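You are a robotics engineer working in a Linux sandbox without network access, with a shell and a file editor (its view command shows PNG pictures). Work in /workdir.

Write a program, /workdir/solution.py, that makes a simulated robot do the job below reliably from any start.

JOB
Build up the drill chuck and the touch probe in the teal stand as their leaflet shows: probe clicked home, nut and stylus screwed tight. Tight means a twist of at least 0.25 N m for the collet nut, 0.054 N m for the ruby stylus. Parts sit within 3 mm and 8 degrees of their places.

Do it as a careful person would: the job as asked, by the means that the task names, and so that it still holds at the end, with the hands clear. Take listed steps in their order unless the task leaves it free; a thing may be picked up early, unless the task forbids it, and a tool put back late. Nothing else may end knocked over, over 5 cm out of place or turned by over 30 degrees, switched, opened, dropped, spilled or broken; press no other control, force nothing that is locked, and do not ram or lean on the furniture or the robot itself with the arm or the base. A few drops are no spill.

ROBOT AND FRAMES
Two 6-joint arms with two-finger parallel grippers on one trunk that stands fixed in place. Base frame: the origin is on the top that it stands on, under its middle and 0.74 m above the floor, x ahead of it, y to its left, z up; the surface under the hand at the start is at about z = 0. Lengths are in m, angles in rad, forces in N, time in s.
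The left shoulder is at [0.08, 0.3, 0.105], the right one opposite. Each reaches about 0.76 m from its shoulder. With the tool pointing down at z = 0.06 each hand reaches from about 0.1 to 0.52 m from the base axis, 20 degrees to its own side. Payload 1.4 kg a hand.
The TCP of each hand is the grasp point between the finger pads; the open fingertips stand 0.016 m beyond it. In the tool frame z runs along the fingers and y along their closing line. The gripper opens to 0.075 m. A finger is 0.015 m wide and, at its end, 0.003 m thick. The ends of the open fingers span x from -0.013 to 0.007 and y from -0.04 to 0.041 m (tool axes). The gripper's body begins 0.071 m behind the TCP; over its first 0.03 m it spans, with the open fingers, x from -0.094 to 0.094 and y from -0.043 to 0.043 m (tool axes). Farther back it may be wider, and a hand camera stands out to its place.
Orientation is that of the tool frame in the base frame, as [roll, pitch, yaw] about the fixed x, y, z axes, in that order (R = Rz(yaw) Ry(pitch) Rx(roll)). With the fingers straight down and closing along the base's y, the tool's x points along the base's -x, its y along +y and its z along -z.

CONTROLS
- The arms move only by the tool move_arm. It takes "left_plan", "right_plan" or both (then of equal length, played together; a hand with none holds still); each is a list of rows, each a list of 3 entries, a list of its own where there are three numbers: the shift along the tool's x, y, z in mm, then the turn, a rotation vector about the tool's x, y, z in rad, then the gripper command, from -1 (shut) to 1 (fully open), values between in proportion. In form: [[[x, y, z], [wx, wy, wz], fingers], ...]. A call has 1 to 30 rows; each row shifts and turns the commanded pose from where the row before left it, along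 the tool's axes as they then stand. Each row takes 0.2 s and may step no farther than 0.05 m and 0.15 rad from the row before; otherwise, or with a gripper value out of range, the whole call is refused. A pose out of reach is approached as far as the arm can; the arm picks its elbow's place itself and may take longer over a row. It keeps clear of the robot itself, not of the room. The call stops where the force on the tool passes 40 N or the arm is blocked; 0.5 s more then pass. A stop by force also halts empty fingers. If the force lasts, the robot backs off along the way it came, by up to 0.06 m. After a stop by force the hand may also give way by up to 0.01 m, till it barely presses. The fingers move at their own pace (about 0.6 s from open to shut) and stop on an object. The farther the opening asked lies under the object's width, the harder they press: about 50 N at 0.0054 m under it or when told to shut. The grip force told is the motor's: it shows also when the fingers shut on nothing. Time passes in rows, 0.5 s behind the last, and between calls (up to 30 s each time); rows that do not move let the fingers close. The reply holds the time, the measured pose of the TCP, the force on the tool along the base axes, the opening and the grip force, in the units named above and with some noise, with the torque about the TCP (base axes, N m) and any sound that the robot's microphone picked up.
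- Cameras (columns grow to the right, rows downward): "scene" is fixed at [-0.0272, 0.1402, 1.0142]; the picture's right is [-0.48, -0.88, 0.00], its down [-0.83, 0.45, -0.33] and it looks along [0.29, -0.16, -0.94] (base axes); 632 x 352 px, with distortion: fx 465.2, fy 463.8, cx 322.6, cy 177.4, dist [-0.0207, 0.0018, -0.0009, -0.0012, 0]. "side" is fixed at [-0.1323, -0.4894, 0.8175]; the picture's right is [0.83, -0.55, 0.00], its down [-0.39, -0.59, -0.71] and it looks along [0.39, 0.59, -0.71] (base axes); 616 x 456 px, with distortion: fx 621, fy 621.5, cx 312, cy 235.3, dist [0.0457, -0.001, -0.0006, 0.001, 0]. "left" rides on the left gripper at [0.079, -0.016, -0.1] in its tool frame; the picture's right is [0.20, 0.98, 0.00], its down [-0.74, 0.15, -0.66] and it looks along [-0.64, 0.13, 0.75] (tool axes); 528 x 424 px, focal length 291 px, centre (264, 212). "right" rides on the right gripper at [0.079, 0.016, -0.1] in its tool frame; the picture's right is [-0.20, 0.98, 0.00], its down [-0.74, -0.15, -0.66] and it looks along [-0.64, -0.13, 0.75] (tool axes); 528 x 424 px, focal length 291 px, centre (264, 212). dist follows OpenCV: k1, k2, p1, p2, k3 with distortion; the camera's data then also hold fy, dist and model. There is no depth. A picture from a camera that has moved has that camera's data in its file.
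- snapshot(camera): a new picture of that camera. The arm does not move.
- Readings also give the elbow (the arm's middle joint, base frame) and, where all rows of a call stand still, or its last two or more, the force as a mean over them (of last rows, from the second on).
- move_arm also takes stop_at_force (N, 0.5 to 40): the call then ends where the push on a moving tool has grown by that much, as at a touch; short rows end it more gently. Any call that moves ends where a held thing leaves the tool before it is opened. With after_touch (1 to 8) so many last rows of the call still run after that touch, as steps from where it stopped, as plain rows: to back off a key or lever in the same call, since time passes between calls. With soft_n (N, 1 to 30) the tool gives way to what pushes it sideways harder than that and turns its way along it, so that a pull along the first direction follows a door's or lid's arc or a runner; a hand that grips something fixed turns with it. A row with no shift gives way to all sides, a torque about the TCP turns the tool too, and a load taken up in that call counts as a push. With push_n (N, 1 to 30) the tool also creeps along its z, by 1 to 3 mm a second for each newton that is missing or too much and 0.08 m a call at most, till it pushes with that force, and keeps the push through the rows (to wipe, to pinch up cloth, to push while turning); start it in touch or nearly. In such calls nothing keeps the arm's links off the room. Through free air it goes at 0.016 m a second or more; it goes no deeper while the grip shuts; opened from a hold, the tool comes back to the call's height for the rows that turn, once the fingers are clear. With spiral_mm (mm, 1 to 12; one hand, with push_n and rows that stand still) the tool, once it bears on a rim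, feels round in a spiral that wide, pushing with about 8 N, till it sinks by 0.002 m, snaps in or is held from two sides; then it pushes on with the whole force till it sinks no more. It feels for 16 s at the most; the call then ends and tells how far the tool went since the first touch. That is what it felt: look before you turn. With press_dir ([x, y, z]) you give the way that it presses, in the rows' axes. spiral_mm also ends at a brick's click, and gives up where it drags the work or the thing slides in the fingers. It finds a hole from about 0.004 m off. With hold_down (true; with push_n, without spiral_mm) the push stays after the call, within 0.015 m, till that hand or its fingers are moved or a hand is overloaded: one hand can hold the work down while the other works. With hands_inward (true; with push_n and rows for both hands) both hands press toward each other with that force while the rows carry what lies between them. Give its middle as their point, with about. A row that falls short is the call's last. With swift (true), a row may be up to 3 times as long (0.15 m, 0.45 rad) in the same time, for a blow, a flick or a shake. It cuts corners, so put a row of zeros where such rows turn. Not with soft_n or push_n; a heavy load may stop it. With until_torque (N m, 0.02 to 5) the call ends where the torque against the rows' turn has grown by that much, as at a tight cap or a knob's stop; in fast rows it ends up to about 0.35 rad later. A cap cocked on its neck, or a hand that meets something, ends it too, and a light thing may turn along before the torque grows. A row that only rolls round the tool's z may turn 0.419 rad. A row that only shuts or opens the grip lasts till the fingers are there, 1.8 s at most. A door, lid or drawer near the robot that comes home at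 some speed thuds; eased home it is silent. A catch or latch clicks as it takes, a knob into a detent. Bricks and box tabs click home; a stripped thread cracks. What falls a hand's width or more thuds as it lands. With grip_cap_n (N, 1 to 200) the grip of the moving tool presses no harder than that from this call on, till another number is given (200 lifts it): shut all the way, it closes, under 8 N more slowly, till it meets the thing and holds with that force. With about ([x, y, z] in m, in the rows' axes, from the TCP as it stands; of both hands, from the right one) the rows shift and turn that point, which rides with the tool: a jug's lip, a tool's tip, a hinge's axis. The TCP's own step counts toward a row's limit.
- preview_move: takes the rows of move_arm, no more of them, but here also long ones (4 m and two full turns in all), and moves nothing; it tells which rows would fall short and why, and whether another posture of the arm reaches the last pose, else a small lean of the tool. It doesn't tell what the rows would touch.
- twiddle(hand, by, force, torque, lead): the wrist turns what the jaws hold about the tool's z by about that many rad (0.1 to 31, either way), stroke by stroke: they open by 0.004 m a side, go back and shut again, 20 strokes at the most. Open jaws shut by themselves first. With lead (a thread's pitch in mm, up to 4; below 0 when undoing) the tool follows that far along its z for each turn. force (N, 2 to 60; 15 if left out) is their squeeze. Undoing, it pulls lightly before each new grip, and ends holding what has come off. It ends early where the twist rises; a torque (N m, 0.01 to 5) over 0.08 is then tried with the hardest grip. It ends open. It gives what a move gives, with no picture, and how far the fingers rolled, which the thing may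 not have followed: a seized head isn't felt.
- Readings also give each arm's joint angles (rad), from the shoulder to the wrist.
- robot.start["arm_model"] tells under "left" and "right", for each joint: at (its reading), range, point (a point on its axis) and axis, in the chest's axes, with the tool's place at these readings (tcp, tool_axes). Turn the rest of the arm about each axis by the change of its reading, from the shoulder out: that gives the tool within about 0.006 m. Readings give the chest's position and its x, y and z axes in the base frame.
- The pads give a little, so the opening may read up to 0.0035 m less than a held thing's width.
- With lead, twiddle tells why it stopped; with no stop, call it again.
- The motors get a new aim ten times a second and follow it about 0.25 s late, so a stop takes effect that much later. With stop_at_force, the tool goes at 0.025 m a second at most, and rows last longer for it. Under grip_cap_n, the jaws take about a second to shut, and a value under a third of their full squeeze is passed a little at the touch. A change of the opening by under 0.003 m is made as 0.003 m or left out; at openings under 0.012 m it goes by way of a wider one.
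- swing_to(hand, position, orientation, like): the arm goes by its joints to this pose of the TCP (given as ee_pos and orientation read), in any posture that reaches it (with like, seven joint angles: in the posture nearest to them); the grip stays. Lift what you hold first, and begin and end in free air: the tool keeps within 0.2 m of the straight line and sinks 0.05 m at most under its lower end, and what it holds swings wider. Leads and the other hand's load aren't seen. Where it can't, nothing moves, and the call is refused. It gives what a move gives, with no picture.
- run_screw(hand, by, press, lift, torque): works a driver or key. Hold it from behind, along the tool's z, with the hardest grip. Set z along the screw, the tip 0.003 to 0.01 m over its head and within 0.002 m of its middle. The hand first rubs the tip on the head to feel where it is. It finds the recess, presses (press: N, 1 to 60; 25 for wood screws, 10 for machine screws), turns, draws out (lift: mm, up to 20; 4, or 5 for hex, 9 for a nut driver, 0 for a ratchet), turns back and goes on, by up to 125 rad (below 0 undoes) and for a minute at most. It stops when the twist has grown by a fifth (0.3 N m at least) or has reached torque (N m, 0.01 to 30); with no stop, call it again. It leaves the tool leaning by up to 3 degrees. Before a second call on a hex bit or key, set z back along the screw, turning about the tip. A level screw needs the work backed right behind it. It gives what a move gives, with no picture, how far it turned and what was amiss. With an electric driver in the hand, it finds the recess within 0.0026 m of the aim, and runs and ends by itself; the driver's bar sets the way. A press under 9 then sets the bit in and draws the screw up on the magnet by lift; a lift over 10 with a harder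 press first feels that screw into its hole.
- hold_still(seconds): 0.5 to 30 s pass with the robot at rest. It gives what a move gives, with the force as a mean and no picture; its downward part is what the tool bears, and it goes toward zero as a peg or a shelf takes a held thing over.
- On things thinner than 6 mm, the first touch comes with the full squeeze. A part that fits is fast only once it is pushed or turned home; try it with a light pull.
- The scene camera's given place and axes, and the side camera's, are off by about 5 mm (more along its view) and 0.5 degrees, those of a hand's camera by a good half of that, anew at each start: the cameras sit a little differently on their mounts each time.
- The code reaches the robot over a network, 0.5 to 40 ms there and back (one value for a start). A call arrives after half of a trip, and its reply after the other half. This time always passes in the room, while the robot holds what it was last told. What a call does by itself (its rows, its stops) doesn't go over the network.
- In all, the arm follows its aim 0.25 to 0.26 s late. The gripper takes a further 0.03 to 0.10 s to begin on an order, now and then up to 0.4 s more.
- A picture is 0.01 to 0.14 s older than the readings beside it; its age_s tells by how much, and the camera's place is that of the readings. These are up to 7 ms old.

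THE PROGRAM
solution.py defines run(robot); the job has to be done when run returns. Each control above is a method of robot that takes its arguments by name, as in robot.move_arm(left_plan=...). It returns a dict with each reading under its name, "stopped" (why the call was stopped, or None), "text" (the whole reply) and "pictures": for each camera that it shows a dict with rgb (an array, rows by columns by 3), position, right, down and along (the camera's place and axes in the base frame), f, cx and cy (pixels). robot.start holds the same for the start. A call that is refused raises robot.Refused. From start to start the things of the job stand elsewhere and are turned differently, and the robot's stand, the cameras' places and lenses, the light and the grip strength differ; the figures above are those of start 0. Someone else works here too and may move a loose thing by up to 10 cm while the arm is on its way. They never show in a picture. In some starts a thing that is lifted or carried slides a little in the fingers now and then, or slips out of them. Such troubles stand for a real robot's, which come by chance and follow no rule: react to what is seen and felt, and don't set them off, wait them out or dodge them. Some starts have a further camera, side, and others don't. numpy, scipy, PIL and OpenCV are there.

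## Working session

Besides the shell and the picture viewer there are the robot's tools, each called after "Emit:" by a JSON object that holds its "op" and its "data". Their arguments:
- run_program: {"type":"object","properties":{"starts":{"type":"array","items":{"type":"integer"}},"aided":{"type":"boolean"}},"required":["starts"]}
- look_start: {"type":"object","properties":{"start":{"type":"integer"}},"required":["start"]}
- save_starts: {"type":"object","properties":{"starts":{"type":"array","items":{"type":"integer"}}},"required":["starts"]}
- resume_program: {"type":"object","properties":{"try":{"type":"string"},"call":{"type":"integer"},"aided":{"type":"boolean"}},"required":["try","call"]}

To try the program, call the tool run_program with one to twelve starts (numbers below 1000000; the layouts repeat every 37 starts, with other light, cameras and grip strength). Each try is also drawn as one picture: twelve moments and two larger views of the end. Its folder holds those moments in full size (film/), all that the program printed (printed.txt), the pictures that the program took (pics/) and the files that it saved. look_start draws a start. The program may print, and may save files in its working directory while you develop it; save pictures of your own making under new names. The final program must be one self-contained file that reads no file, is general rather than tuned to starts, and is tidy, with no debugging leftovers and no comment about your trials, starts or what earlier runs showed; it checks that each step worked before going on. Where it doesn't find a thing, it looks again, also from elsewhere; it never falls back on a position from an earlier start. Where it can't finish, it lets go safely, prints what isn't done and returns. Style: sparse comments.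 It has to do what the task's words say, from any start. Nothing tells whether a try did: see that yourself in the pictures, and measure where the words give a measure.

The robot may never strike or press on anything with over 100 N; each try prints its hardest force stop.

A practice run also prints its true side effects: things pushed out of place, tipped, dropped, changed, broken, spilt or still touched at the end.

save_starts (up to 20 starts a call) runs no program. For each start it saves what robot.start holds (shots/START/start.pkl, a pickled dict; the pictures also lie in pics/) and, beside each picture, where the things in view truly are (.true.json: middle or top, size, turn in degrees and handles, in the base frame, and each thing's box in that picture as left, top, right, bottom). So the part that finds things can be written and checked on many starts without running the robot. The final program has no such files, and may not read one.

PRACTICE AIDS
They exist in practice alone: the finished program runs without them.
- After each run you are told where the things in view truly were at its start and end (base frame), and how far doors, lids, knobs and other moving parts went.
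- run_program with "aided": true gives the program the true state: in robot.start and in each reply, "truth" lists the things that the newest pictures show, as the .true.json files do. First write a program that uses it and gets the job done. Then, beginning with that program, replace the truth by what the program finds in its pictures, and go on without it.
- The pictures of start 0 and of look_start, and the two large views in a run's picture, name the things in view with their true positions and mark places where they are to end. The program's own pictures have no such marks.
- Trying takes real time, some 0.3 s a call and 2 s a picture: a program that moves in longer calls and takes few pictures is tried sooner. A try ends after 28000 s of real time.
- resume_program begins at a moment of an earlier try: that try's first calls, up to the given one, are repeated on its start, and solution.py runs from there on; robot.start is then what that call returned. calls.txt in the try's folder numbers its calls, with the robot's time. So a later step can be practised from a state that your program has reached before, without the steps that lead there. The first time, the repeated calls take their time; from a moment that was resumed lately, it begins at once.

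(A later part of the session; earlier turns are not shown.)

```bash
cd /workdir
for s in 25 0 5 8 23 26 27 31; do echo "== $s"; cat runs/039_start$s/printed.txt | head -5; grep -E "TROUBLE|shov|rescue [a-z]|no way|held up|travel stopped|put down|twist |END|search" runs/039_start$s/dev.txt | cut -c1-190; done
```

```text
== 25
  travel stopped right out of reach
  travel stopped right out of reach
  travel stopped right out of reach
state before_rescue clock 127.4
TROUBLE chuck 313.3 the chuck isn't home
 search chuck [0.0019 0.0469 0.0883]
  shove [-0.7  1.7  0.3 -3.8 -4.9  0. ] collet left [-130.9 -294.1   39.2] [-0.53 -0.52 -0.67] [-0.55  0.81 -0.19] [19.9 -2.4  0. ] False
    shoving tcp [-130.1 -294.8   64.7] miss [-0.8  0.7 -0.5  2.6  0.7  1.2] lag [-3.4  1.6  7.  -4.7  8.2  5.8] [-1.2  0.1 -3.4] F [0.9 0.1 1.1] open 0.0
    shoving tcp [-131.4 -293.5   48.9] miss [ 0.5 -0.6  2.3 -6.8  2.5 -3.2] lag [-1.7  2.   0.1 -1.4  1.9  2.4] [-0.7 -0.3 -1.1] F [-5.  10.3  0.4] open 0.0
    shoving tcp [-131.  -294.8   46.4] miss [ 0.2  0.7 -2.2  0.6  4.1 -3.5] lag [-1.2  6.1  2.6 -2.9 -3.5 -1.9] [-1.1  0.3 -3.3] F [ 3.  -5.8  0.8] open 0.0
    shoving tcp [-132.5 -295.7   44.2] miss [ 1.7  1.6 -5.   9.6 -6.6  7.9] lag [ -1.8   5.4  18.4 -12.9   7.8   0.8] [-0.8  1.6 -8.4] F [ 0.2 -0.7  1.3] open 0.0
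    shoving tcp [-132.4 -295.7   44.1] miss [-0.1 -0.   0.2 -0.6  0.8 -0.4] lag [ -1.6   5.3  18.5 -13.1   6.7   0.9] [-0.8  1.6 -8.2] F [0.  0.1 0.5] open 0.0
    shoving tcp [-130.2 -296.6   43.6] miss [ 4.4  0.1  0.4 -1.3 -5.7  5. ] lag [ 4.2  7.4 10.7 -6.8 10.4 -4.5] [ 3.   1.5 -7.9] F [-2.3  2.9  1.1] open 0.0
    shoving tcp [-118.1 -296.6   42.5] miss [-1.  -0.7  1.6 -0.4  4.5 -1.5] lag [ 2.9  9.8  2.  -0.9  6.4 -2.2] [ 2.   0.9 -6.2] F [-1.7  2.3  0.1] open 0.0
    shoving tcp [-111.7 -298.4   39. ] miss [-0.8  0.2  5.  -1.9  5.8 -1.4] lag [ 3.2  5.5 -6.9 12.1  0.1 -1.2] [ 1.3  1.2 -1.2] F [-1.8  3.2 -1. ] open 0.0
 search collet [-0.122  -0.3046  0.0008]
  put down [ 144.6 -302.8    9.5] [-0.05  0.99  0.1 ] 13.1
 search collet [ 0.1446 -0.3028  0.0095]
TROUBLE collet 683.5 the collet slipped out of the fingers
 search collet [ 0.1269 -0.1811  0.0278]
   twist 0.444 
   twist 0.135 
END 1622.1 1047 1792
== 0
state before_rescue clock 123.1
  put down [ 97.2 283.6  23. ] [-0.7   0.72  0.02] 17.4
 search chuck [0.0972 0.2836 0.023 ]
   twist 0.534 
   twist 0.154 
END 1402.8 967 1543
== 5
state before_rescue clock 135.8
  put down [ 22.9 300.9  23. ] [-0.8   0.6   0.02] 15.9
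 search chuck [0.0229 0.3009 0.023 ]
TROUBLE shank 465.4 the shank slipped out of the fingers
 search shank [ 0.0048 -0.0465  0.1429]
TROUBLE nut 758.5 the nut slipped out of the fingers
 search nut [-0.003  -0.1567  0.0734]
   twist 0.488 
  put down [-122.8  288.4   20. ] [1.   0.01 0.  ] 17.2
 search probe [-0.1228  0.2884  0.02  ]
   twist 0.141 
END 1616.3 1074 1733
== 8
state before_rescue clock 104.3
   twist 0.563 
   twist 0.139 
END 1248.2 868 1414
== 23
state before_rescue clock 119.0
  put down [  8.9 320.7  23. ] [-0.72  0.7   0.02] 16.5
TROUBLE chuck 215.5 the chuck slipped out of the fingers
 search chuck [0.0148 0.3201 0.0832]
  put down [157.1 301.8  22.9] [-0.28  0.96  0.07] 17.4
TROUBLE shank 427.7 the shank slipped out of the fingers
 search shank [0.1208 0.0998 0.1308]
   twist 0.398 
   twist 0.14 
END 1483.9 976 1649
== 26
state before_rescue clock 120.5
   twist 0.599 
   twist 0.184 
END 1271.5 887 1406
== 27
state before_rescue clock 112.7
  put down [  9.5 310.4  23. ] [-0.32  0.95  0.02] 17.4
  put down [113.1 305.5  22.9] [0.01 1.   0.07] 17.4
TROUBLE collet 505.9 the collet isn't where it was
 search collet [-0.1406  0.141   0.0011]
  shove [-0.4  0.4  0.6  2.9  4.8  0. ] collet left [-133.4  156.3   27.1] [-0.28  0.1  -0.96] [ 0.43  0.9  -0.03] [11.1 69.1  0. ] True
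    shoving tcp [-133.6  156.6   52.4] miss [ 0.2 -0.3 -0.3  3.3  0.5  0.4] lag [-1.   4.6  2.1  1.9 -3.8 -4.2] [-1.2  0.6 -0.6] F [-0.2  1.   1.1] open 0.0
    shoving tcp [-133.2  156.4   39.2] miss [-0.2 -0.2 -0.2 -1.4 -2.7  1.4] lag [-0.3  2.3  4.1 -1.  -3.1 -0.4] [-1.1  0.7 -0.9] F [1.2 1.1 0.7] open 0.0
    shoving tcp [-134.3  156.9   31.4] miss [ 0.9 -0.6  0.6 -1.1 -3.   4.1] lag [ 1.8  2.4  0.3 -0.4 -1.7  1.3] [-0.2  0.1 -0.3] F [0.4 1.7 0.7] open 0.0
    shoving tcp [-133.5  155.8   27.5] miss [ 0.1  0.5 -0.5 -1.3 -2.7  5.6] lag [ 2.  -1.   4.6 -4.5 -1.   5.6] [-0.4  0.5 -0.8] F [ 0.9 -0.6 -0.1] open 0.0
    shoving tcp [-132.9  155.1   26.5] miss [-0.5  1.2  0.6  1.2 -0.6  2.6] lag [ 0.1 -6.5  7.4 -1.4 -0.2  6.5] [-1.2  1.5 -0.3] F [-0.5  0.1  0.8] open 0.0
    shoving tcp [-133.   162.7   25.4] miss [ 0.9  1.3  1.6  1.4 -2.9 -5.5] lag [  3.1 -12.1   5.2   7.3   5.    0.1] [-0.4  2.8  1.3] F [-0.1 -1.   0.7] open 0.0
    shoving tcp [-131.1  171.2   27. ] miss [ 0.2  0.5  0.1  5.3  0.6 -6.3] lag [ 1.4 -8.3  3.3 10.7  8.6 -3.8] [-0.2  3.2  1.5] F [ 0.2 -1.9 -1.9] open 0.0
    shoving tcp [-128.6  178.4   27.3] miss [-1.1  0.9 -0.3  6.2  8.6  3.5] lag [ 3.2 -2.5  2.8 15.4  5.3 -3. ] [-1.4  4.1  1.5] F [ 0.1 -2.   0.5] open 0.0
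    shoving tcp [-128.3  188.2   27.7] miss [-0.2 -1.2 -0.7 -1.7  3.8  1. ] lag [ 2.3  3.3  1.1 12.3  0.8 -2.2] [-1.7  2.8  0.9] F [ 0.4 -1.6 -0.6] open 0.0
    shoving tcp [-127.9  194.5   26.1] miss [ 0.7  0.2  0.9 -3.2 -5.8  1.3] lag [ 4.5 -4.1  0.9 13.7  3.3 -2.5] [-1.1  3.   1.7] F [ 0.9 -1.6 -0.5] open 0.0
    shoving tcp [-125.6  202.6   27.1] miss [-0.4 -0.2 -0.1  5.2  2.5 -2.3] lag [-0.5  1.6 -1.1 15.2  4.2  0.5] [-1.6  2.7  1.7] F [ 0.3 -0.9 -0.3] open 0.0
    shoving tcp [-125.1  209.6   27.4] miss [ 0.3  0.5 -0.4 -3.2 -2.2  4.1] lag [ 4.7 -2.4  2.1 12.3  3.9 -0.6] [-1.5  3.1  1.3] F [ 0.2 -1.4 -0.2] open 0.0
    shoving tcp [-124.   217.7   26.7] miss [ 0.4  0.1  0.4 -2.5 -1.7  3.2] lag [ 8.5 -5.1  1.4 12.9  3.4 -1.3] [-1.3  3.1  1.6] F [ 1.1 -3.4  0.3] open 0.0
    shoving tcp [-122.4  226.3   27.2] miss [ 0.1 -0.9 -0.2 -1.9 -4.2 -9.6] lag [ 0.  -8.1  2.9  9.9  5.  -2.1] [-1.3  2.3  1.2] F [ 0.4 -1.8  0.1] open 0.0
 search collet [-0.1281  0.2517  0.0009]
TROUBLE collet 593.2 the hands can't get at the collet
 search collet [-0.1475  0.211  -0.0004]
TROUBLE collet 649.7 the hands can't get at the collet
 search collet [-0.1475  0.2105 -0.0003]
TROUBLE collet 706.8 the hands can't get at the collet
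 search collet [-0.1476  0.2108 -0.0003]
  shove [-0.4  0.2 -0.2  3.1  1.6  0. ] collet left [-143.9  210.    42.1] [ 0.09  0.24 -0.97] [-0.99  0.13 -0.06] [ 33.7 -37.    0. ] True
    shoving tcp [-145.6  212.2   66.7] miss [ 1.7 -2.2  0.5 -5.9 -1.6 -0.4] lag [-0.3  4.2 -0.1 -0.7 -0.7  5.2] [-0.1 -0.3 -0.4] F [ 0.5 -0.6  1.2] open 0.0
    shoving tcp [-143.8  210.2   54.7] miss [-0.1 -0.1 -0.6 -3.8 -0.7 -2.1] lag [-0.2  0.7  3.3 -4.5 -2.5  2.5] [-0.3 -0.4 -1. ] F [-0.4 -0.2  0.3] open 0.0
    shoving tcp [-143.7  210.1   48.6] miss [-0.2 -0.  -1.4 -1.6  1.2 -2.3] lag [ -0.1   1.    8.7 -11.2  -4.2   0.1] [-0.6 -0.4 -2.4] F [-0.2  0.   3.1] open 0.0
    shoving tcp [-142.7  209.4   47.9] miss [-1.2  0.7 -5.8 -0.6  3.5  0.2] lag [ -3.1   4.5  30.8 -34.9  -7.1   0.5] [-2.1  0.1 -8.1] F [ 1.4 -3.1 12.5] open 0.0
    shoving tcp [-142.9  209.4   47.9] miss [ 0.1 -0.1 -0.   1.   0.1  0.4] lag [ -2.    6.1  30.1 -34.9  -6.6   1.6] [-1.9  0.1 -8.1] F [ 2.4 -1.7 10.5] open 0.0
    shoving tcp [-142.1  209.    47.9] miss [  4.   -4.9   0.  -16.9 -17.    8.6] lag [ -1.1   8.3  22.4 -51.3  -6.8  11. ] [ 2.1 -4.6 -8.5] F [-3.1  0.9  9. ] open 0.0
    shoving tcp [-140.3  207.    47.7] miss [  7.1  -8.1   0.2 -34.6 -27.2   8.5] lag [  4.1   6.9  10.4 -80.9 -10.7  13.7] [  8.9 -12.7  -9.1] F [-1.3  4.3  6.8] open 0.0
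 search collet [-0.143   0.2056 -0.0005]
TROUBLE collet 831.9 the hands can't get at the collet
 search collet [-0.1477  0.2108 -0.0003]
  shove [-0.1  0.4  0.3  1.2  0.8  0. ] collet left [-147.6  205.1   42.2] [ 0.24  0.31 -0.92] [-0.94  0.32 -0.14] [ 34.6 -49.    0. ] True
    shoving tcp [-148.   206.9   67.2] miss [  0.4  -1.8  -0.1 -10.1  -2.1   2.2] lag [ 0.3  1.3  6.  -0.2 -2.3  6.9] [-1.2  1.1 -1.2] F [-0.1 -1.6 -0.1] open 0.0
    shoving tcp [-147.4  204.7   53.7] miss [-0.2  0.4  0.4 -1.7  0.3 -5. ] lag [ 0.7 -4.1  6.9  1.3 -2.6  2.2] [-1.4  1.6 -0.8] F [ 0.8  3.3 -1.2] open 0.0
    shoving tcp [-147.5  205.6   48. ] miss [-0.1 -0.4 -0.8  1.   2.8 -4.9] lag [ 2.4  0.2  8.1 -3.2 -4.2 -0.8] [-1.3  1.4 -1.6] F [ 0.9 -0.4  0.6] open 0.0
    shoving tcp [-147.3  204.8   47. ] miss [-0.4  0.3 -4.9  4.4  1.7  4. ] lag [  1.9  11.9  22.8 -23.1  -4.4   5. ] [-1.7  1.7 -6.4] F [ 2.3 -0.5  7.6] open 0.0
    shoving tcp [-147.3  205.1   47.2] miss [ 0.  -0.3 -0.2 -2.   0.4 -0.1] lag [  2.3  11.5  23.2 -24.8  -5.5   4. ] [-1.7  1.4 -6.6] F [ 0.9 -1.4  6.5] open 0.0
    shoving tcp [-145.5  203.7   46.7] miss [  2.6  -4.7   0.5 -21.2  -7.7   6.2] lag [  6.7   9.9  15.  -37.5  -8.9   4. ] [ 0.5 -3.2 -6.6] F [-2.   1.6  5.9] open 0.0
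    shoving tcp [-137.5  191.1   42.8] miss [-1.1  1.7  4.5 11.   4.6 -0.7] lag [ 1.7  7.3  1.6 -9.3 -7.8  5.2] [-0.5 -1.7 -1.9] F [-0.5 -0.5 -0.3] open 0.0
    shoving tcp [-134.5  185.4   45. ] miss [ 0.2  1.4  2.2  9.8  0.6 -6.8] lag [ 0.5  7.6 -5.   3.9 -2.7 -0.9] [-0.2 -0.3  0.4] F [-0.8  0.3 -0.7] open 0.0
    shoving tcp [-130.   179.    47.6] miss [-0.   1.6 -0.4  8.7 -1.2 -2.2] lag [-0.7  9.7 -2.4  6.1  2.8 -0.5] [-0.2  1.2  0.1] F [-1.8  1.1  0.4] open 0.0
    shoving tcp [-126.3  175.3   47.5] miss [ 0.7 -0.8 -0.3 -8.4 -2.4 -2.1] lag [ 5.6  4.8 -0.2 -1.1  1.4 -5. ] [ 0.8  0.7 -0.4] F [-1.4  2.4 -0.3] open 0.0
    shoving tcp [-122.9  168.6   47.1] miss [ 1.5 -0.2  0.1 -0.5 -2.   5.2] lag [ 8.4  7.2 -2.8 -2.9  3.1 -6.3] [ 1.9  0.2 -0.4] F [-3.3  3.1 -0.5] open 0.0
    shoving tcp [-116.4  161.2   47.6] miss [-0.6  1.  -0.4  3.  -2.2  2.4] lag [ 5.9  5.4  1.3 -1.9  5.7 -1.1] [ 1.3  1.3 -0.8] F [-0.1 -1.   1.2] open 0.0
    shoving tcp [-112.3  157.2   47.5] miss [-0.4 -1.1 -0.2 -3.8  3.3 -3.2] lag [ 4.6  6.1  0.5 -4.5  1.3 -5. ] [ 1.   0.3 -1.1] F [-1.2  0.6 -0.5] open 0.0
 search collet [-0.1129  0.1622  0.0001]
  put down [-71.7 288.3   9.5] [-0.17  0.98  0.1 ] 14.7
 search collet [-0.0717  0.2883  0.0095]
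   twist 0.554 
TROUBLE stylus 1732.7 the stylus isn't on its seat
 search stylus [ 0.0016 -0.0456  0.1657]
  put down [92.6 71.6  7.6] [ 0.43 -0.9  -0.05] 0.0
   twist 0.173 
END 2213.7 1340 2369
== 31
state before_rescue clock 117.0
  put down [108.1 -18.3  22.9] [0.16 0.99 0.07] 14.3
 search shank [ 0.1081 -0.0183  0.0229]
   twist 0.339 
   twist 0.36 
   twist 0.515 
   twist 0.134 
END 1488.1 1053 1652
```

```bash
cd /workdir && grep -n -E -B12 -A22 "collet isn't where" runs/039_start27/dev.txt | cut -c1-190; grep -n -E -B32 -A12 "stylus isn't on" runs/039_start27/dev.txt | cut -c1-190;  grep -n -E -A40 "put down \[92.6" runs/039_start27/dev.txt | cut -c1-190; ls runs/039_start27/*.jpg | tr '\n' ' ' | sed 's/runs.039_start27.//g'
```

```text
152-     low [ 2.4 -1.8  3. ] [-14.   25.7] 11.0 [-3.5  6.2  3. ]
153-     low [ 1.5 -2.3  3. ] [-13.3  28.2] 13.7 [-2.9  6.3  6.3]
154-  height 89.0
155-  standing 2 [(np.float64(0.69), np.float64(89.1)), (np.float64(0.75), np.float64(89.5))] [  1.3 -48.2  89.5] [ 12.5 -13.3]
156-    shank true [  1.  -48.5  73. ] 0 -68.0 mine-true (array([0.1, 0.5, 0.3]), 1)
157-  turner right lean 10.0 span 149.0
158-    keys 24.0 -9.9 0.23
159-  standing 1 [(np.float64(0.86), np.float64(79.5)), (np.float64(0.85), np.float64(80.1))] [  0.4 -47.1  79.5] [-2.9 -1.8]
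160-    shank true [  0.  -47.5  64. ] 0 -92.0 mine-true (array([ 0.5,  0.4, -0.7]), 0)
161-===== collet 498.5 337 611
162-state before_collet clock 498.5
163-  take collet right at 28.0 lean 35.0 room 6.0 True 0.18 [ 3.1  9.9  1.3 -2.3  3.4 -0. ]
164:TROUBLE collet 505.9 the collet isn't where it was
165- search collet [-0.1406  0.141   0.0011]
166-  leaflet [157.4  -0.1   1.7]
167-  leaflet [ 157.2 -551.7    2.9]
168-     fit collet [-140.5  185.3   30.9] [-0. -0. -1.] [  0.13   0.15   0.52 158.  ]
169-     fit collet [-138.7  182.2    0.3] [-0. -0.  1.] [  0.04   0.04   0.87 173.  ]
170-     fit collet [-140.9  185.    32.2] [-0.01  0.01 -1.  ] [  0.17   0.2    0.51 183.  ]
171-     fit collet [-140.5  185.3   30.9] [-0.02 -0.01 -1.  ] [  0.13   0.15   0.51 162.  ]
172-    probe true [ 125.  -203.5   20. ] 90 107.0 mine-true (array([ 1., -0.,  0.]), 90)
173-    nut true [  12.  -164.5   32. ] 0 -86.0 mine-true (array([ 0.3,  0.1, -0.5]), 0)
174-    collet true [-139.   180.5   16. ] 0 68.0 mine-true (array([0.2, 1.7, 0.3]), 0)
175-    drill true [ -58.  -210.5   52. ] 0 -90.0 mine-true (array([-0. , -0.2,  0.6]), 0)
176-    stylus true [   4.  -210.5   47. ] 0 -90.0 mine-true (array([ 0.3, -0.1, -0.2]), 0)
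177-  shove [-0.4  0.4  0.6  2.9  4.8  0. ] collet left [-133.4  156.3   27.1] [-0.28  0.1  -0.96] [ 0.43  0.9  -0.03] [11.1 69.1  0. ] True
178-    shoving tcp [-133.6  156.6   52.4] miss [ 0.2 -0.3 -0.3  3.3  0.5  0.4] lag [-1.   4.6  2.1  1.9 -3.8 -4.2] [-1.2  0.6 -0.6] F [-0.2  1.   1.1] open 0.0
179-    shoving tcp [-133.2  156.4   39.2] miss [-0.2 -0.2 -0.2 -1.4 -2.7  1.4] lag [-0.3  2.3  4.1 -1.  -3.1 -0.4] [-1.1  0.7 -0.9] F [1.2 1.1 0.7] open 0.0
180-    shoving tcp [-134.3  156.9   31.4] miss [ 0.9 -0.6  0.6 -1.1 -3.   4.1] lag [ 1.8  2.4  0.3 -0.4 -1.7  1.3] [-0.2  0.1 -0.3] F [0.4 1.7 0.7] open 0.0
181-    shoving tcp [-133.5  155.8   27.5] miss [ 0.1  0.5 -0.5 -1.3 -2.7  5.6] lag [ 2.  -1.   4.6 -4.5 -1.   5.6] [-0.4  0.5 -0.8] F [ 0.9 -0.6 -0.1] open 0.0
182-    shoving tcp [-132.9  155.1   26.5] miss [-0.5  1.2  0.6  1.2 -0.6  2.6] lag [ 0.1 -6.5  7.4 -1.4 -0.2  6.5] [-1.2  1.5 -0.3] F [-0.5  0.1  0.8] open 0.0
183-    shoving tcp [-133.   162.7   25.4] miss [ 0.9  1.3  1.6  1.4 -2.9 -5.5] lag [  3.1 -12.1   5.2   7.3   5.    0.1] [-0.4  2.8  1.3] F [-0.1 -1.   0.7] open 0.0
184-    shoving tcp [-131.1  171.2   27. ] miss [ 0.2  0.5  0.1  5.3  0.6 -6.3] lag [ 1.4 -8.3  3.3 10.7  8.6 -3.8] [-0.2  3.2  1.5] F [ 0.2 -1.9 -1.9] open 0.0
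185-    shoving tcp [-128.6  178.4   27.3] miss [-1.1  0.9 -0.3  6.2  8.6  3.5] lag [ 3.2 -2.5  2.8 15.4  5.3 -3. ] [-1.4  4.1  1.5] F [ 0.1 -2.   0.5] open 0.0
186-    shoving tcp [-128.3  188.2   27.7] miss [-0.2 -1.2 -0.7 -1.7  3.8  1. ] lag [ 2.3  3.3  1.1 12.3  0.8 -2.2] [-1.7  2.8  0.9] F [ 0.4 -1.6 -0.6] open 0.0
493-   press 19 [ -3.9 -52.1 145.5] [ 0.5  0.3 16.3] None heard: snap
494-  standing 1 [(np.float64(0.85), np.float64(117.2)), (np.float64(0.86), np.float64(117.3))] [  0.3 -46.6 117.3] [12.3 19. ]
495-    probe true [  0.  -46.5 133. ] 3 -157.0 mine-true (array([0.5, 0.2, 0.8]), 1)
496-===== stylus 1639.4 980 1795
497-state before_stylus clock 1639.4
498-  take stylus right at 8.0 lean -35.0 room 4.3 True 0.69 [ 0.6 -0.2 -0.  -0.9 -0.9  0. ]
499-  at tcp [   0.8 -208.9   39.6] miss [ 0.4  0.5  0.2 -0.9  3.9  6.3] lag [-2.8  0.5  1.9 -6.8 -1.3  5.4] [ 0.8  0.2 -0.4] F [-0.7 -0.3  1.7] open 26.0
500-  shut tcp [   1.  -209.1   39.8] miss [ 0.2  0.7 -0.   3.4  1.4  4.8] lag [ -1.4  -0.9   3.8 -10.2  -1.5   1.8] [ 0.6  0.4 -0.6] F [-0.7  1.8  0. ] open 13.4
501-  hold stylus True 0.66 [ -0.4   0.4  -0.5 -13.  -23.3   0.3]
502-  hold stylus True 0.55 [-0.1  0.2 -0.5  1.6 25.9  0. ]
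503-  hold stylus True 0.7 [-0.1  0.8 -5.8  8.8 45.8  0.3]
504-  host 0.81 [ 0.4  0.7  0.6 -4.5  2.5 -0. ]
505-  sight 3 0.76 [  0.1  -0.   -1.2  -3.7 -12.4   0.2]
506-    stylus true [  1.  -45.5 206. ] 2 -59.0 mine-true (array([ 0.1,  1.2, -7.6]), 2)
507-  host 0.86 [ 0.2 -0.   0.5 -2.1  2.1 -0. ]
508-  sight 2 0.77 [-0.1 -0.  -0.1  1.   1.4  0. ]
509-    stylus true [  1.  -47.5 205. ] 0 -59.0 mine-true (array([-0.3,  1.5, -8.3]), 0)
510-  hover tcp [ -3.3 -46.2 197. ] miss [ 0.2  0.1  0.2  1.2 -2.2  0.4] lag [ 0.7 -3.7  5.  -3.6 -1.8  2.2] [-0.1 -0.4  0. ] F [-0.9 -0.8 -0.1] open 13.4
511-     low [-0.   0.   5.1] [-1.9 -0.1] 1.2 [0.3 5.1 2.8]
512-     low [ 0.2 -0.7 -0.2] [-0.4  8.4] 0 [-0.2  1.4  0.9]
513-  height 161.8
514-  wiggled [ -1.4  -0.7 158. ] [0.2 1.9 2.8]
515-  host 0.81 [ 0.1 -0.3  0.6 -1.   1.7 -0. ]
516-  sight 2 0.8 [-0.1  0.1 -0.   6.7  4.7 -0.2]
517-    stylus true [  0.  -47.5 194. ] 2 -58.0 mine-true (array([ 0.5,  0.8, -8.7]), 1)
518-  height [ -1.2  -1.2 158.3]
519-  standing 2 [(np.float64(0.26), np.float64(159.0)), (np.float64(0.36), np.float64(166.1))] [  1.  -45.3 166.1] [ 3.3 -6.9]
520-    stylus true [ 80.  117.5   8. ] 88 144.0 mine-true (array([ -79. , -163. ,  184.6]), 0)
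521-  standing 4 [(np.float64(0.35), np.float64(151.6)), (np.float64(0.38), np.float64(165.4))] [  1.7 -45.9 165.4] [2.7 0. ]
522-    stylus true [ 80.  117.5   8. ] 88 144.0 mine-true (array([ -78.2, -163.4,  183.9]), 0)
523-  standing 6 [(np.float64(0.42), np.float64(168.5)), (np.float64(0.43), np.float64(165.7))] [  1.6 -45.6 165.7] [-1.3  5.2]
524-    stylus true [ 80.  117.5   8. ] 88 144.0 mine-true (array([ -78.5, -162.9,  184.2]), 0)
525:TROUBLE stylus 1732.7 the stylus isn't on its seat
526- search stylus [ 0.0016 -0.0456  0.1657]
527-  leaflet [157.4   0.1   1.8]
528-  leaflet [ 157.5 -551.6    2.1]
529-     fit stylus [ 79.2 107.9   7.4] [-0.89 -0.43  0.14] [ 0.02 -0.06  0.51 93.  ]
530-  leaflet [157.8   0.4   0.9]
531-  leaflet [ 157.3 -551.6    2.8]
532-     fit stylus [66.1 97.3  8.7] [ 0.57  0.82 -0.01] [  0.6    0.41   0.7  342.  ]
533-     fit stylus [66.2 97.4  8.3] [ 0.57  0.82 -0.01] [  0.57   0.32   0.69 345.  ]
534-     fit stylus [66.2 97.4  8.6] [ 0.57  0.82 -0.01] [  0.56   0.32   0.69 343.  ]
535-     fit stylus [65.7 96.8  7.6] [0.57 0.82 0.03] [  0.58   0.32   0.73 349.  ]
536-     fit stylus [ 64.4 100.8  25. ] [ 0.59  0.72 -0.38] [  0.25  -0.09   0.56 323.  ]
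537-     fit stylus [ 63.7 101.   30. ] [ 0.56  0.66 -0.5 ] [  0.08  -0.32   0.52 305.  ]
543:  put down [92.6 71.6  7.6] [ 0.43 -0.9  -0.05] 0.0
544-  hold stylus True 0.78 [ 0.3 -0.7  0.1 32.  15.   8.2]
545-     low [-0.9 -2.9 33.1] [ 420.8 -905.6] 0 [ 2.5 -1.6  1.3]
546-     low [ 0.1 -1.  24.3] [ 426.4 -903.4] 2.6 [ 0.1 -0.5 -0.4]
547-     low [ 0.7  1.  18. ] [ 431.9 -900.4] 3.2 [ 0.  -0.6  1. ]
548-     fit stylus [82.1 64.3  8.2] [ 0.51 -0.86 -0.07] [ 0.72  0.35  0.77 68.  ]
549-     fit stylus [83.1 62.5  5.9] [ 0.59 -0.81 -0.05] [ 0.14 -0.67  0.57 69.  ]
550-    stylus true [95.  41.5  6. ] 94 27.0 mine-true (array([0.6, 0.1, 0.3]), 94)
551-  take stylus right at 8.0 lean 90.0 room 3.0 True 0.83 [  0.5   1.2  -0.3  -4.9  -1.8 -13. ]
552-  at tcp [86.  60.5 19.6] miss [-0.2  0.3 -0.   0.4 -3.6 -0.1] lag [ 3.8  0.1 -1.6  1.5 -1.4 -2.8] [-1.1  1.   0.3] F [-4.  -3.5 -1.3] open 26.4
553-  shut tcp [86.2 60.9 19.6] miss [-0.3 -0.1  0.  -0.4  0.4 -1.2] lag [ 1.7  1.6 -4.1  5.8  1.  -2.4] [-0.9  0.3  0.3] F [0.5 0.7 0. ] open 13.0
554-  hold stylus True 0.77 [  0.2  -0.1  -0.1 -22.1 -12.  -11.2]
555-  hold stylus False 0.73 [ -0.3  -0.2   0.7 -14.4   8.6   0.1]
556-  host 0.87 [-0.1  0.1  0.4 -1.1  2.7 -0. ]
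557-  sight 2 0.91 [  0.2  -0.1   0.2 -11.4   4.3   0.1]
558-    stylus true [  2.  -45.5 204. ] 2 -176.0 mine-true (array([0.1, 1.3, 1.3]), 2)
559-  host 0.77 [-0.   0.1 -0.  -0.5  0.8 -0. ]
560-  sight 1 0.88 [-1.1  0.   0.3 -1.4  2.   0. ]
561-    stylus true [  0.  -46.5 197. ] 1 -176.0 mine-true (array([-0.3,  1.2,  1. ]), 0)
562-  hover tcp [ -5.4 -54.8 172.5] miss [ 0.1 -0.   0.3  0.1 -0.6 -2.8] lag [ 4.9 -5.6 -8.6  5.6 -5.1 -0.6] [-0.5  0.7  4.5] F [-0.3 -0.3 -1.3] open 13.0
563-     low [ 0.4 -0.1  7.1] [-1.1 -1.9] 3.2 [1.6 2.1 2. ]
564-     low [ 0.4 -0.2  5. ] [-2.  -3.9] 3.9 [-0.3  0.4  1.2]
565-     low [0.3 1.3 4.3] [-3.5 -6.5] 6.0 [-1.6 -2.6  2.8]
566-  height 166.3
567-  wiggled [ -0.6  -0.4 163.1] [-1.6 -0.6  3. ]
568-  host 0.83 [-0.5 -0.6  0.3  0.1 -0.9  0. ]
569-  sight 1 0.9 [ 0.4  0.5 -0.1 -6.2 -4.1 -0. ]
570-    stylus true [  1.  -46.5 189. ] 1 -175.0 mine-true (array([-0.2,  0.7,  0.8]), 0)
571-  height [  0.2   0.5 163. ]
572-  standing 1 [(np.float64(0.88), np.float64(162.4)), (np.float64(0.86), np.float64(163.1))] [  0.6 -46.2 162.4] [ 1.2 -2.7]
573-    stylus true [  1.  -46.5 189. ] 0 -175.0 mine-true (array([-0.4,  0.2, -0.1]), 0)
574-  turner right lean 26.0 span 110.0
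575-   stroke 110.0 None 0.09 13.9 [-1.9 -4.7  0.4]
576-   stroke 219.0 None 0.1 14.3 [-0.1 -2.5  0.8]
577-   stroke 329.0 None 0.04 13.4 [-0.3 -3.7  0.1]
578-   stroke 439.0 None 0.07 14.3 [-1.6 -2.9 -0.6]
579-   stroke 548.0 None 0.09 13.4 [-1.8 -4.   0.2]
580-   stroke 658.0 None 0.12 14.1 [-1.7 -5.6  0.1]
581-   stroke 768.0 None 0.03 13.4 [1.5 2.9 6.7]
582-   stroke 878.0 None 0.07 13.9 [-1.  -2.5 -0.1]
583-   stroke 987.0 None 0.1 14.1 [-1.2 -3.7 -0.4]
001_take_chuck.jpg 002_hold_chuck.jpg 003_hold_chuck.jpg 004_laid_chuck.jpg 005_take_chuck.jpg 006_hold_chuck.jpg 007_hold_chuck.jpg 008_sight_chuck0.jpg 009_sight_chuck1.jpg 010_sight_chuck2.jpg 011_sight_chuck0.jpg 012_sight_chuck1.jpg 013_stand_chuck0.jpg 014_stand_chuck1.jpg 015_stand_chuck0.jpg 016_take_shank.jpg 017_hold_shank.jpg 018_hold_shank.jpg 019_laid_shank.jpg 020_take_shank.jpg 021_hold_shank.jpg 022_hold_shank.jpg 023_sight_shank0.jpg 024_sight_shank1.jpg 025_sight_shank0.jpg 026_stand_shank0.jpg 027_stand_shank1.jpg 028_stand_shank0.jpg 029_take_collet.jpg 030_shove.jpg 031_shove.jpg 032_shove.jpg 033_take_collet.jpg 034_hold_collet.jpg 035_hold_collet.jpg 036_laid_collet.jpg 037_take_collet.jpg 038_hold_collet.jpg 039_hold_collet.jpg 040_sight_collet0.jpg 041_sight_collet1.jpg 042_sight_collet0.jpg 043_stand_collet0.jpg 044_take_drill.jpg 045_hold_drill.jpg 046_hold_drill.jpg 047_sight_drill0.jpg 048_sight_drill1.jpg 049_sight_drill2.jpg 050_sight_drill0.jpg 051_sight_drill1.jpg 052_stand_drill0.jpg 053_stand_drill1.jpg 054_take_nut.jpg 055_hold_nut.jpg 056_hold_nut.jpg 057_sight_nut0.jpg 058_sight_nut1.jpg 059_sight_nut2.jpg 060_sight_nut0.jpg 061_sight_nut1.jpg 062_stand_nut0.jpg 063_stand_nut1.jpg 064_stand_nut0.jpg 065_take_probe.jpg 066_hold_probe.jpg 067_hold_probe.jpg 068_sight_probe0.jpg 069_sight_probe1.jpg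 070_sight_probe0.jpg 071_sight_probe1.jpg 072_sight_probe0.jpg 073_sight_probe1.jpg 074_stand_probe0.jpg 075_stand_probe1.jpg 076_stand_probe0.jpg 077_take_stylus.jpg 078_hold_stylus.jpg 079_hold_stylus.jpg 080_hold_stylus.jpg 081_sight_stylus0.jpg 082_sight_stylus1.jpg 083_sight_stylus2.jpg 084_sight_stylus0.jpg 085_sight_stylus1.jpg 086_sight_stylus0.jpg 087_sight_stylus1.jpg 088_stand_stylus0.jpg 089_stand_stylus1.jpg 090_stand_stylus0.jpg 091_stand_stylus1.jpg 092_stand_stylus2.jpg 093_stand_stylus3.jpg 094_stand_stylus0.jpg 095_stand_stylus1.jpg 096_stand_stylus2.jpg 097_stand_stylus3.jpg 098_stand_stylus4.jpg 099_stand_stylus5.jpg 100_take_stylus.jpg 101_hold_stylus.jpg 102_hold_stylus.jpg 103_laid_stylus.jpg 104_take_stylus.jpg 105_hold_stylus.jpg 106_hold_stylus.jpg 107_sight_stylus0.jpg 108_sight_stylus1.jpg 109_sight_stylus0.jpg 110_sight_stylus0.jpg 111_stand_stylus0.jpg 112_stand_stylus0.jpg 
```

```bash
cd /workdir && grep -n -E -B40 -A32 "chuck isn't home" runs/039_start25/dev.txt | grep -v "low \[" | cut -c1-170; for s in 0 5 31; do grep -A8 "put down" runs/039_start$s/dev.txt | grep -v low | cut -c1-150 | head -12; done
```

```text
50-  shut tcp [  7.1 256.1  25.4] miss [ 0.3  0.6  0.8  2.3  0.3 -4.6] lag [ 0.1 -0.4 -1.6  2.8 -2.3 -1. ] [ 0.1 -0.3  0.6] F [1.2 0.1 0.5] open 30.7
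51-  hold chuck True 0.57 [   2.7    0.1   -8.2  101.2 -260.2   40.3]
52-  hold chuck False 0.66 [ 0.4 -0.5  0.  -8.8 -2.7  0.1]
53-  sight 2 0.78 [ -0.1   0.1   0.5 -13.7 -10.8   0.2]
54-    chuck true [  2.   45.5 162. ] 1 -67.0 mine-true (array([-0.7,  0.6,  0.2]), 2)
55-  sight 1 0.77 [0.2 0.3 0.2 2.1 1.8 0. ]
56-    chuck true [  0.   47.5 153. ] 0 -67.0 mine-true (array([ 0. ,  0.4, -0. ]), 0)
57-  hover tcp [ -1.7  50.5 196.5] miss [-0.4 -0.3 -0.6 -0.4  3.4 -2. ] lag [ 0.2 -3.8  8.4 -8.8  4.5  8.2] [ 0.4  0.3 -1.3] F [ 1.4  0.9 -3.5] open 29.9
77-  height 88.8
78-  standing 2 [(np.float64(0.74), np.float64(89.1)), (np.float64(0.74), np.float64(89.1))] [ 0.6 46.3 89.1] [ 3.1 -2.8]
79-    chuck true [ 0.  45.5 80. ] 0 -67.0 mine-true (array([ 0.6,  0.8, -0.1]), 0)
80-  turner left lean 10.0 span 130.0
81-    keys 25.0 -0.9 0.1
82-    keys 50.0 -1.9 0.25
83-    keys 75.0 -4.3 0.25
84-    keys 101.0 -5.3 0.2
85-    keys 126.0 -6.8 0.32
86-  standing 1 [(np.float64(0.54), np.float64(88.1)), (np.float64(0.55), np.float64(89.6))] [ 1.5 46.8 89.6] [ 28.1 -12.6]
87-    chuck true [ 2.  46.5 79. ] 3 -101.0 mine-true (array([-0.8,  0.5,  1.4]), 2)
88-  standing 3 [(np.float64(0.65), np.float64(88.3)), (np.float64(0.65), np.float64(88.3))] [ 1.9 46.9 88.3] [ 41.4 -34.2]
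89-    chuck true [ 2.  46.5 79. ] 3 -101.0 mine-true (array([-0.5,  0.7,  0.1]), 3)
90:TROUBLE chuck 313.3 the chuck isn't home
91- search chuck [0.0019 0.0469 0.0883]
92-  leaflet [138.2  46.6   0.8]
93-  leaflet [ 158.  -552.     0.7]
94-     fit chuck [ 2.  46.5 80.6] [ 0.02 -0.02  1.  ] [  0.15   0.08   0.61 559.  ]
95-     fit chuck [ 2.3 46.6 88.1] [ 0.02 -0.03  1.  ] [  0.13   0.21   0.76 566.  ]
96-    shank true [ 140.  -108.5   23. ] 90 173.0 mine-true (array([ 0.8,  0.3, -1. ]), 90)
97-    probe true [-125.    24.5   20. ] 90 91.0 mine-true (array([-0.4,  1.5, -0.3]), 90)
98-    chuck true [ 2.  46.5 79. ] 3 -101.0 mine-true (array([ 0.2,  0.4, -0.1]), 2)
99-    nut true [   5.  -167.5   32. ] 0 -91.0 mine-true (array([ 0.5, -0.6, -0.4]), 0)
100-    collet true [-141.  -303.5   16. ] 0 11.0 mine-true (array([-0.1, -0.3,  0.5]), 0)
101-    drill true [ -58.  -210.5   52. ] 0 -90.0 mine-true (array([ 0.1, -0.2,  0.7]), 0)
102-    stylus true [   4.  -210.5   47. ] 0 -90.0 mine-true (array([ 0.2, -0.2,  0.2]), 0)
103-  standing 0 [(0.0, np.float64(80.0)), (0.0, np.float64(90.0))] [ 0.  47.2 80. ] [0. 0.]
104-    chuck true [ 2.  46.5 79. ] 3 -101.0 mine-true (array([-2. ,  0.7, -8.2]), 0)
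105-  standing 2 [(np.float64(0.74), np.float64(88.2)), (np.float64(0.74), np.float64(88.2))] [ 1.7 46.7 88.2] [ 41.8 -35.7]
106-    chuck true [ 2.  46.5 79. ] 3 -101.0 mine-true (array([-0.7,  0.6,  0. ]), 3)
107-  turner left lean 10.0 span 130.0
108-    keys 25.0 -1.1 0.06
109-    keys 50.0 -1.8 0.19
110-    keys 76.0 -2.2 0.05
111-    keys 102.0 -2.2 0.09
112-    keys 128.0 -2.4 0.09
113-    keys 152.0 -1.6 0.16
114-    keys 179.0 -10.1 0.08
115-  standing 1 [(np.float64(0.59), np.float64(80.1)), (np.float64(0.59), np.float64(80.5))] [-0.  47.3 80.1] [3.4 0.9]
116-    chuck true [ 0.  46.5 71. ] 0 89.0 mine-true (array([-0.1,  0.8, -0.1]), 0)
117-===== shank 415.1 239 557
118-state before_shank clock 415.1
119-  take shank right at 18.0 lean -45.0 room 3.0 True 0.74 [ -0.9   0.5   0.7 -11.5   1.5  -9.7]
120-  at tcp [ 134.5 -150.2   26.5] miss [ 0.1  0.2  0.5  1.4  4.7 -7.2] lag [ 1.1  3.8  1.5 -2.6  1.9 -5.7] [-0.9  0.5 -1.5] F [-0.9 -2.7  2.2] open 51.9
121-  shut tcp [ 134.4 -150.1   26.4] miss [ 0.2  0.1  0.6  1.1  2.7 -6.4] lag [ 2.2  3.2  1.9 -3.2  1.3 -4.3] [-1.   0.8 -1.4] F [-1.  -1.5  0.6] open 43.8
122-  hold shank True 0.49 [ -0.7  -3.   -9.7 100.1 -14.9 -11.4]
  put down [ 97.2 283.6  23. ] [-0.7   0.72  0.02] 17.4
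  hold chuck False 0.63 [ 0.  -0.1  0.1 -1.8 -2.   9.6]
  put down [ 22.9 300.9  23. ] [-0.8   0.6   0.02] 15.9
  hold chuck False 0.71 [-0.  -0.  -0.1 -2.5 -3.2  1.8]
--
  put down [-122.8  288.4   20. ] [1.   0.01 0.  ] 17.2
  hold probe True 0.82 [-0.2  0.1  0.1  0.  -7.4  3.6]
  put down [108.1 -18.3  22.9] [0.16 0.99 0.07] 14.3
  hold shank False 0.73 [-0.  -0.2  0.  -1.4  0.3 -0.9]
     fit shank [102.9 -31.8  22.1] [ 0.2   0.98 -0.01] [  0.27  -0.22   0.73 179.  ]
     fit shank [103.  -31.5  21.9] [ 0.2   0.98 -0.01] [  0.27  -0.22   0.74 180.  ]
    shank true [100.  -45.5  22. ] 90 -101.0 mine-true None
 search shank [ 0.1081 -0.0183  0.0229]
  leaflet [155.9 -21.5   0. ]
  leaflet [ 155.2 -450.7   -0.2]
```

```bash
cd /workdir && python - <<'EOF'
import cv2,numpy as np
d='runs/039_start27/'
ims=[cv2.imread(d+n) for n in ('079_hold_stylus.jpg','080_hold_stylus.jpg','081_sight_stylus0.jpg','082_sight_stylus1.jpg','083_sight_stylus2.jpg','085_sight_stylus1.jpg')]
out=[]
for im in ims:
    m=(im[...,2]>200)&(im[...,1]<60)&(im[...,0]<60);y,x=np.nonzero(m);cx,cy=int(np.median(x)),int(np.median(y))
    im=cv2.copyMakeBorder(im,200,200,200,200,cv2.BORDER_CONSTANT);out.append(cv2.resize(im[cy+200-190:cy+200+190,cx+200-170:cx+200+170],None,fx=1.4,fy=1.4))
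cv2.imwrite('tmp/m.png',np.vstack([np.hstack(out[:3]),np.hstack(out[3:])]))
EOF
```

```text
(no output)
```

View /workdir/tmp/m.png

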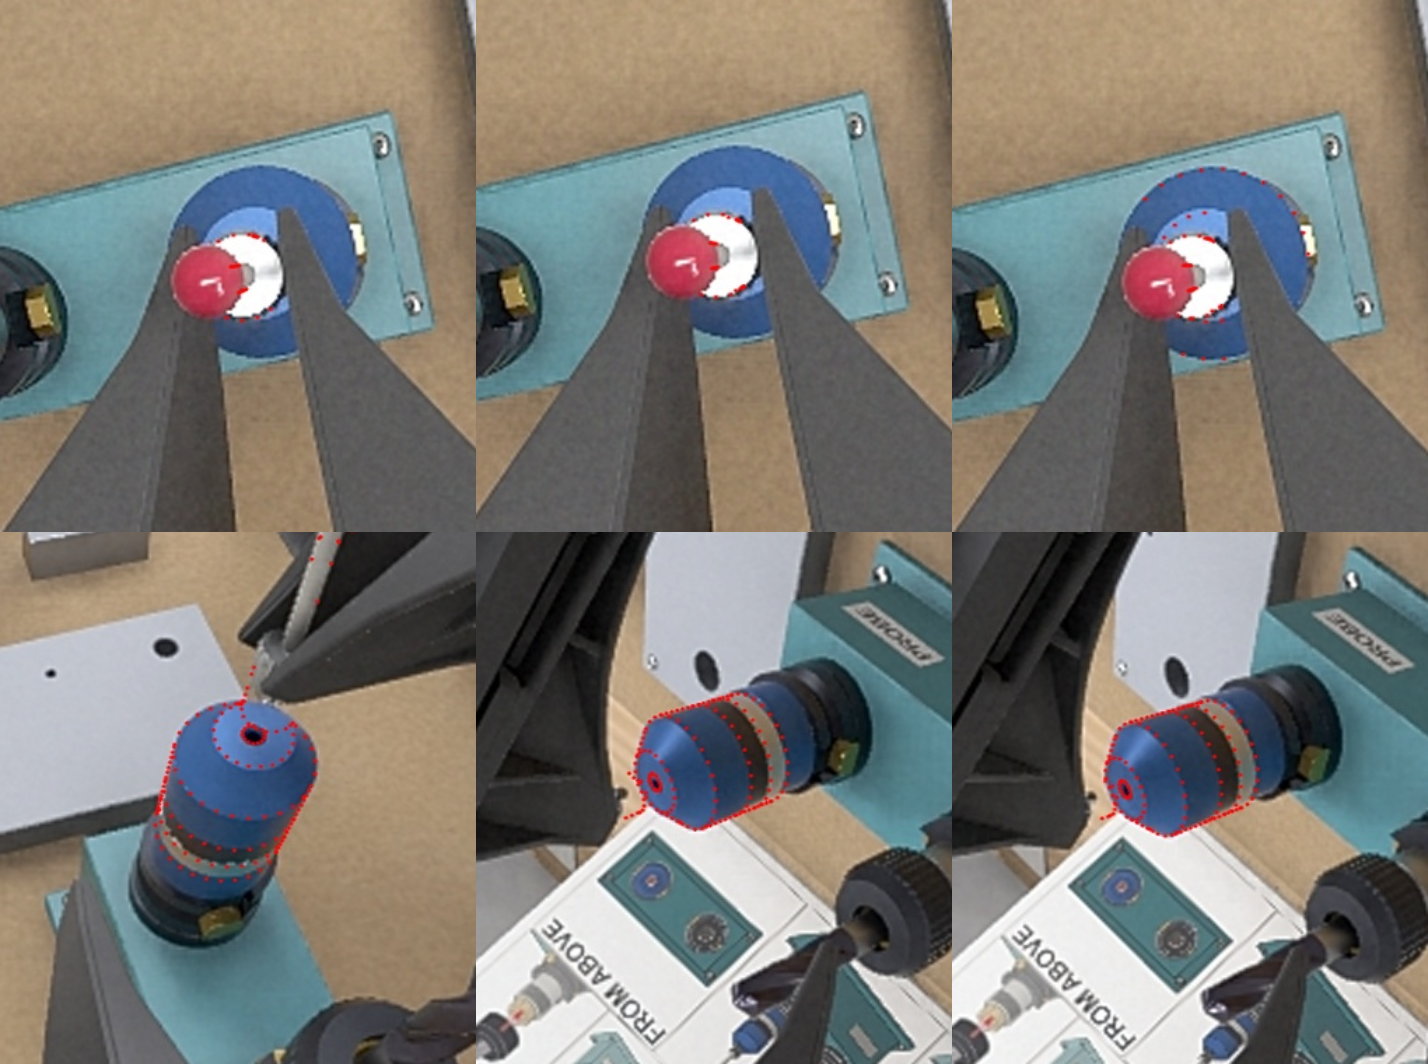

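```bash
cd /workdir && grep -h "take stylus" runs/03[3-9]_*/dev.txt | awk '{print $3,$5,$7}' | sort | uniq -c; grep -h -A1 "  sight" runs/03[3-9]_*/dev.txt | grep "stylus true" | sed 's/.*array(\[//; s/\]).*//' | awk -F, '{print $3}' | sort -n | tr '\n' ' '; echo; grep -h "  height \[" runs/03[3-9]_*/dev.txt | sed 's/.*\[//; s/\]//' | awk '{print $3}' | sort -n | tr '\n' ' '
```

```text
      1 left 6.0 -105.0
      2 left 6.0 105.0
      1 left 8.0 -25.0
      7 left 8.0 -35.0
      2 left 8.0 15.0
      1 left 8.0 80.0
      1 right 6.0 -105.0
     17 right 8.0 -35.0
      1 right 8.0 35.0
      1 right 8.0 58.0
      1 right 8.0 65.0
      1 right 8.0 80.0
      2 right 8.0 90.0
 -8.7  -8.3  -7.6  -3.   -2.8  -2.7  -1.3  -1.2  -0.5  -0.5  -0.5  -0.4  -0.3  -0.2  -0.2  -0.1  -0.1   0.2   0.2   0.2   0.2  0.2   0.3  0.3  0.3   0.4   0.4   0.4  0.4   0.5   0.5   0.5  0.5  0.5   0.6  0.6  0.6  0.6   0.7   0.7   0.7   0.7   0.7  0.7   0.8   0.8  0.8   0.9  0.9   1.    1.    1.    1.   1.    1.1   1.1   1.1   1.1   1.1   1.1   1.1  1.1  1.1  1.1  1.1  1.1   1.2   1.2   1.2   1.3   1.3  1.3  1.3   1.4   1.4  1.4  1.4  1.5  1.6   1.7   1.8  1.8   2.    2.1 
119.1 119.2 119.4 119.6 119.7 119.8 119.9 120. 120.1 120.1 120.1 120.1 120.1 120.2 120.3 120.3 120.3 120.4 120.4 120.4 120.4 120.5 120.6 120.7 121. 121.1 158.3 159.8 161. 161.2 161.6 161.8 162.1 162.3 162.8 162.9 163. 163. 163.1 163.2 163.3 163.3 163.3 163.4 163.4 163.5 163.5 163.6 163.6 163.8 163.9 164.3 164.9 166. 
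```

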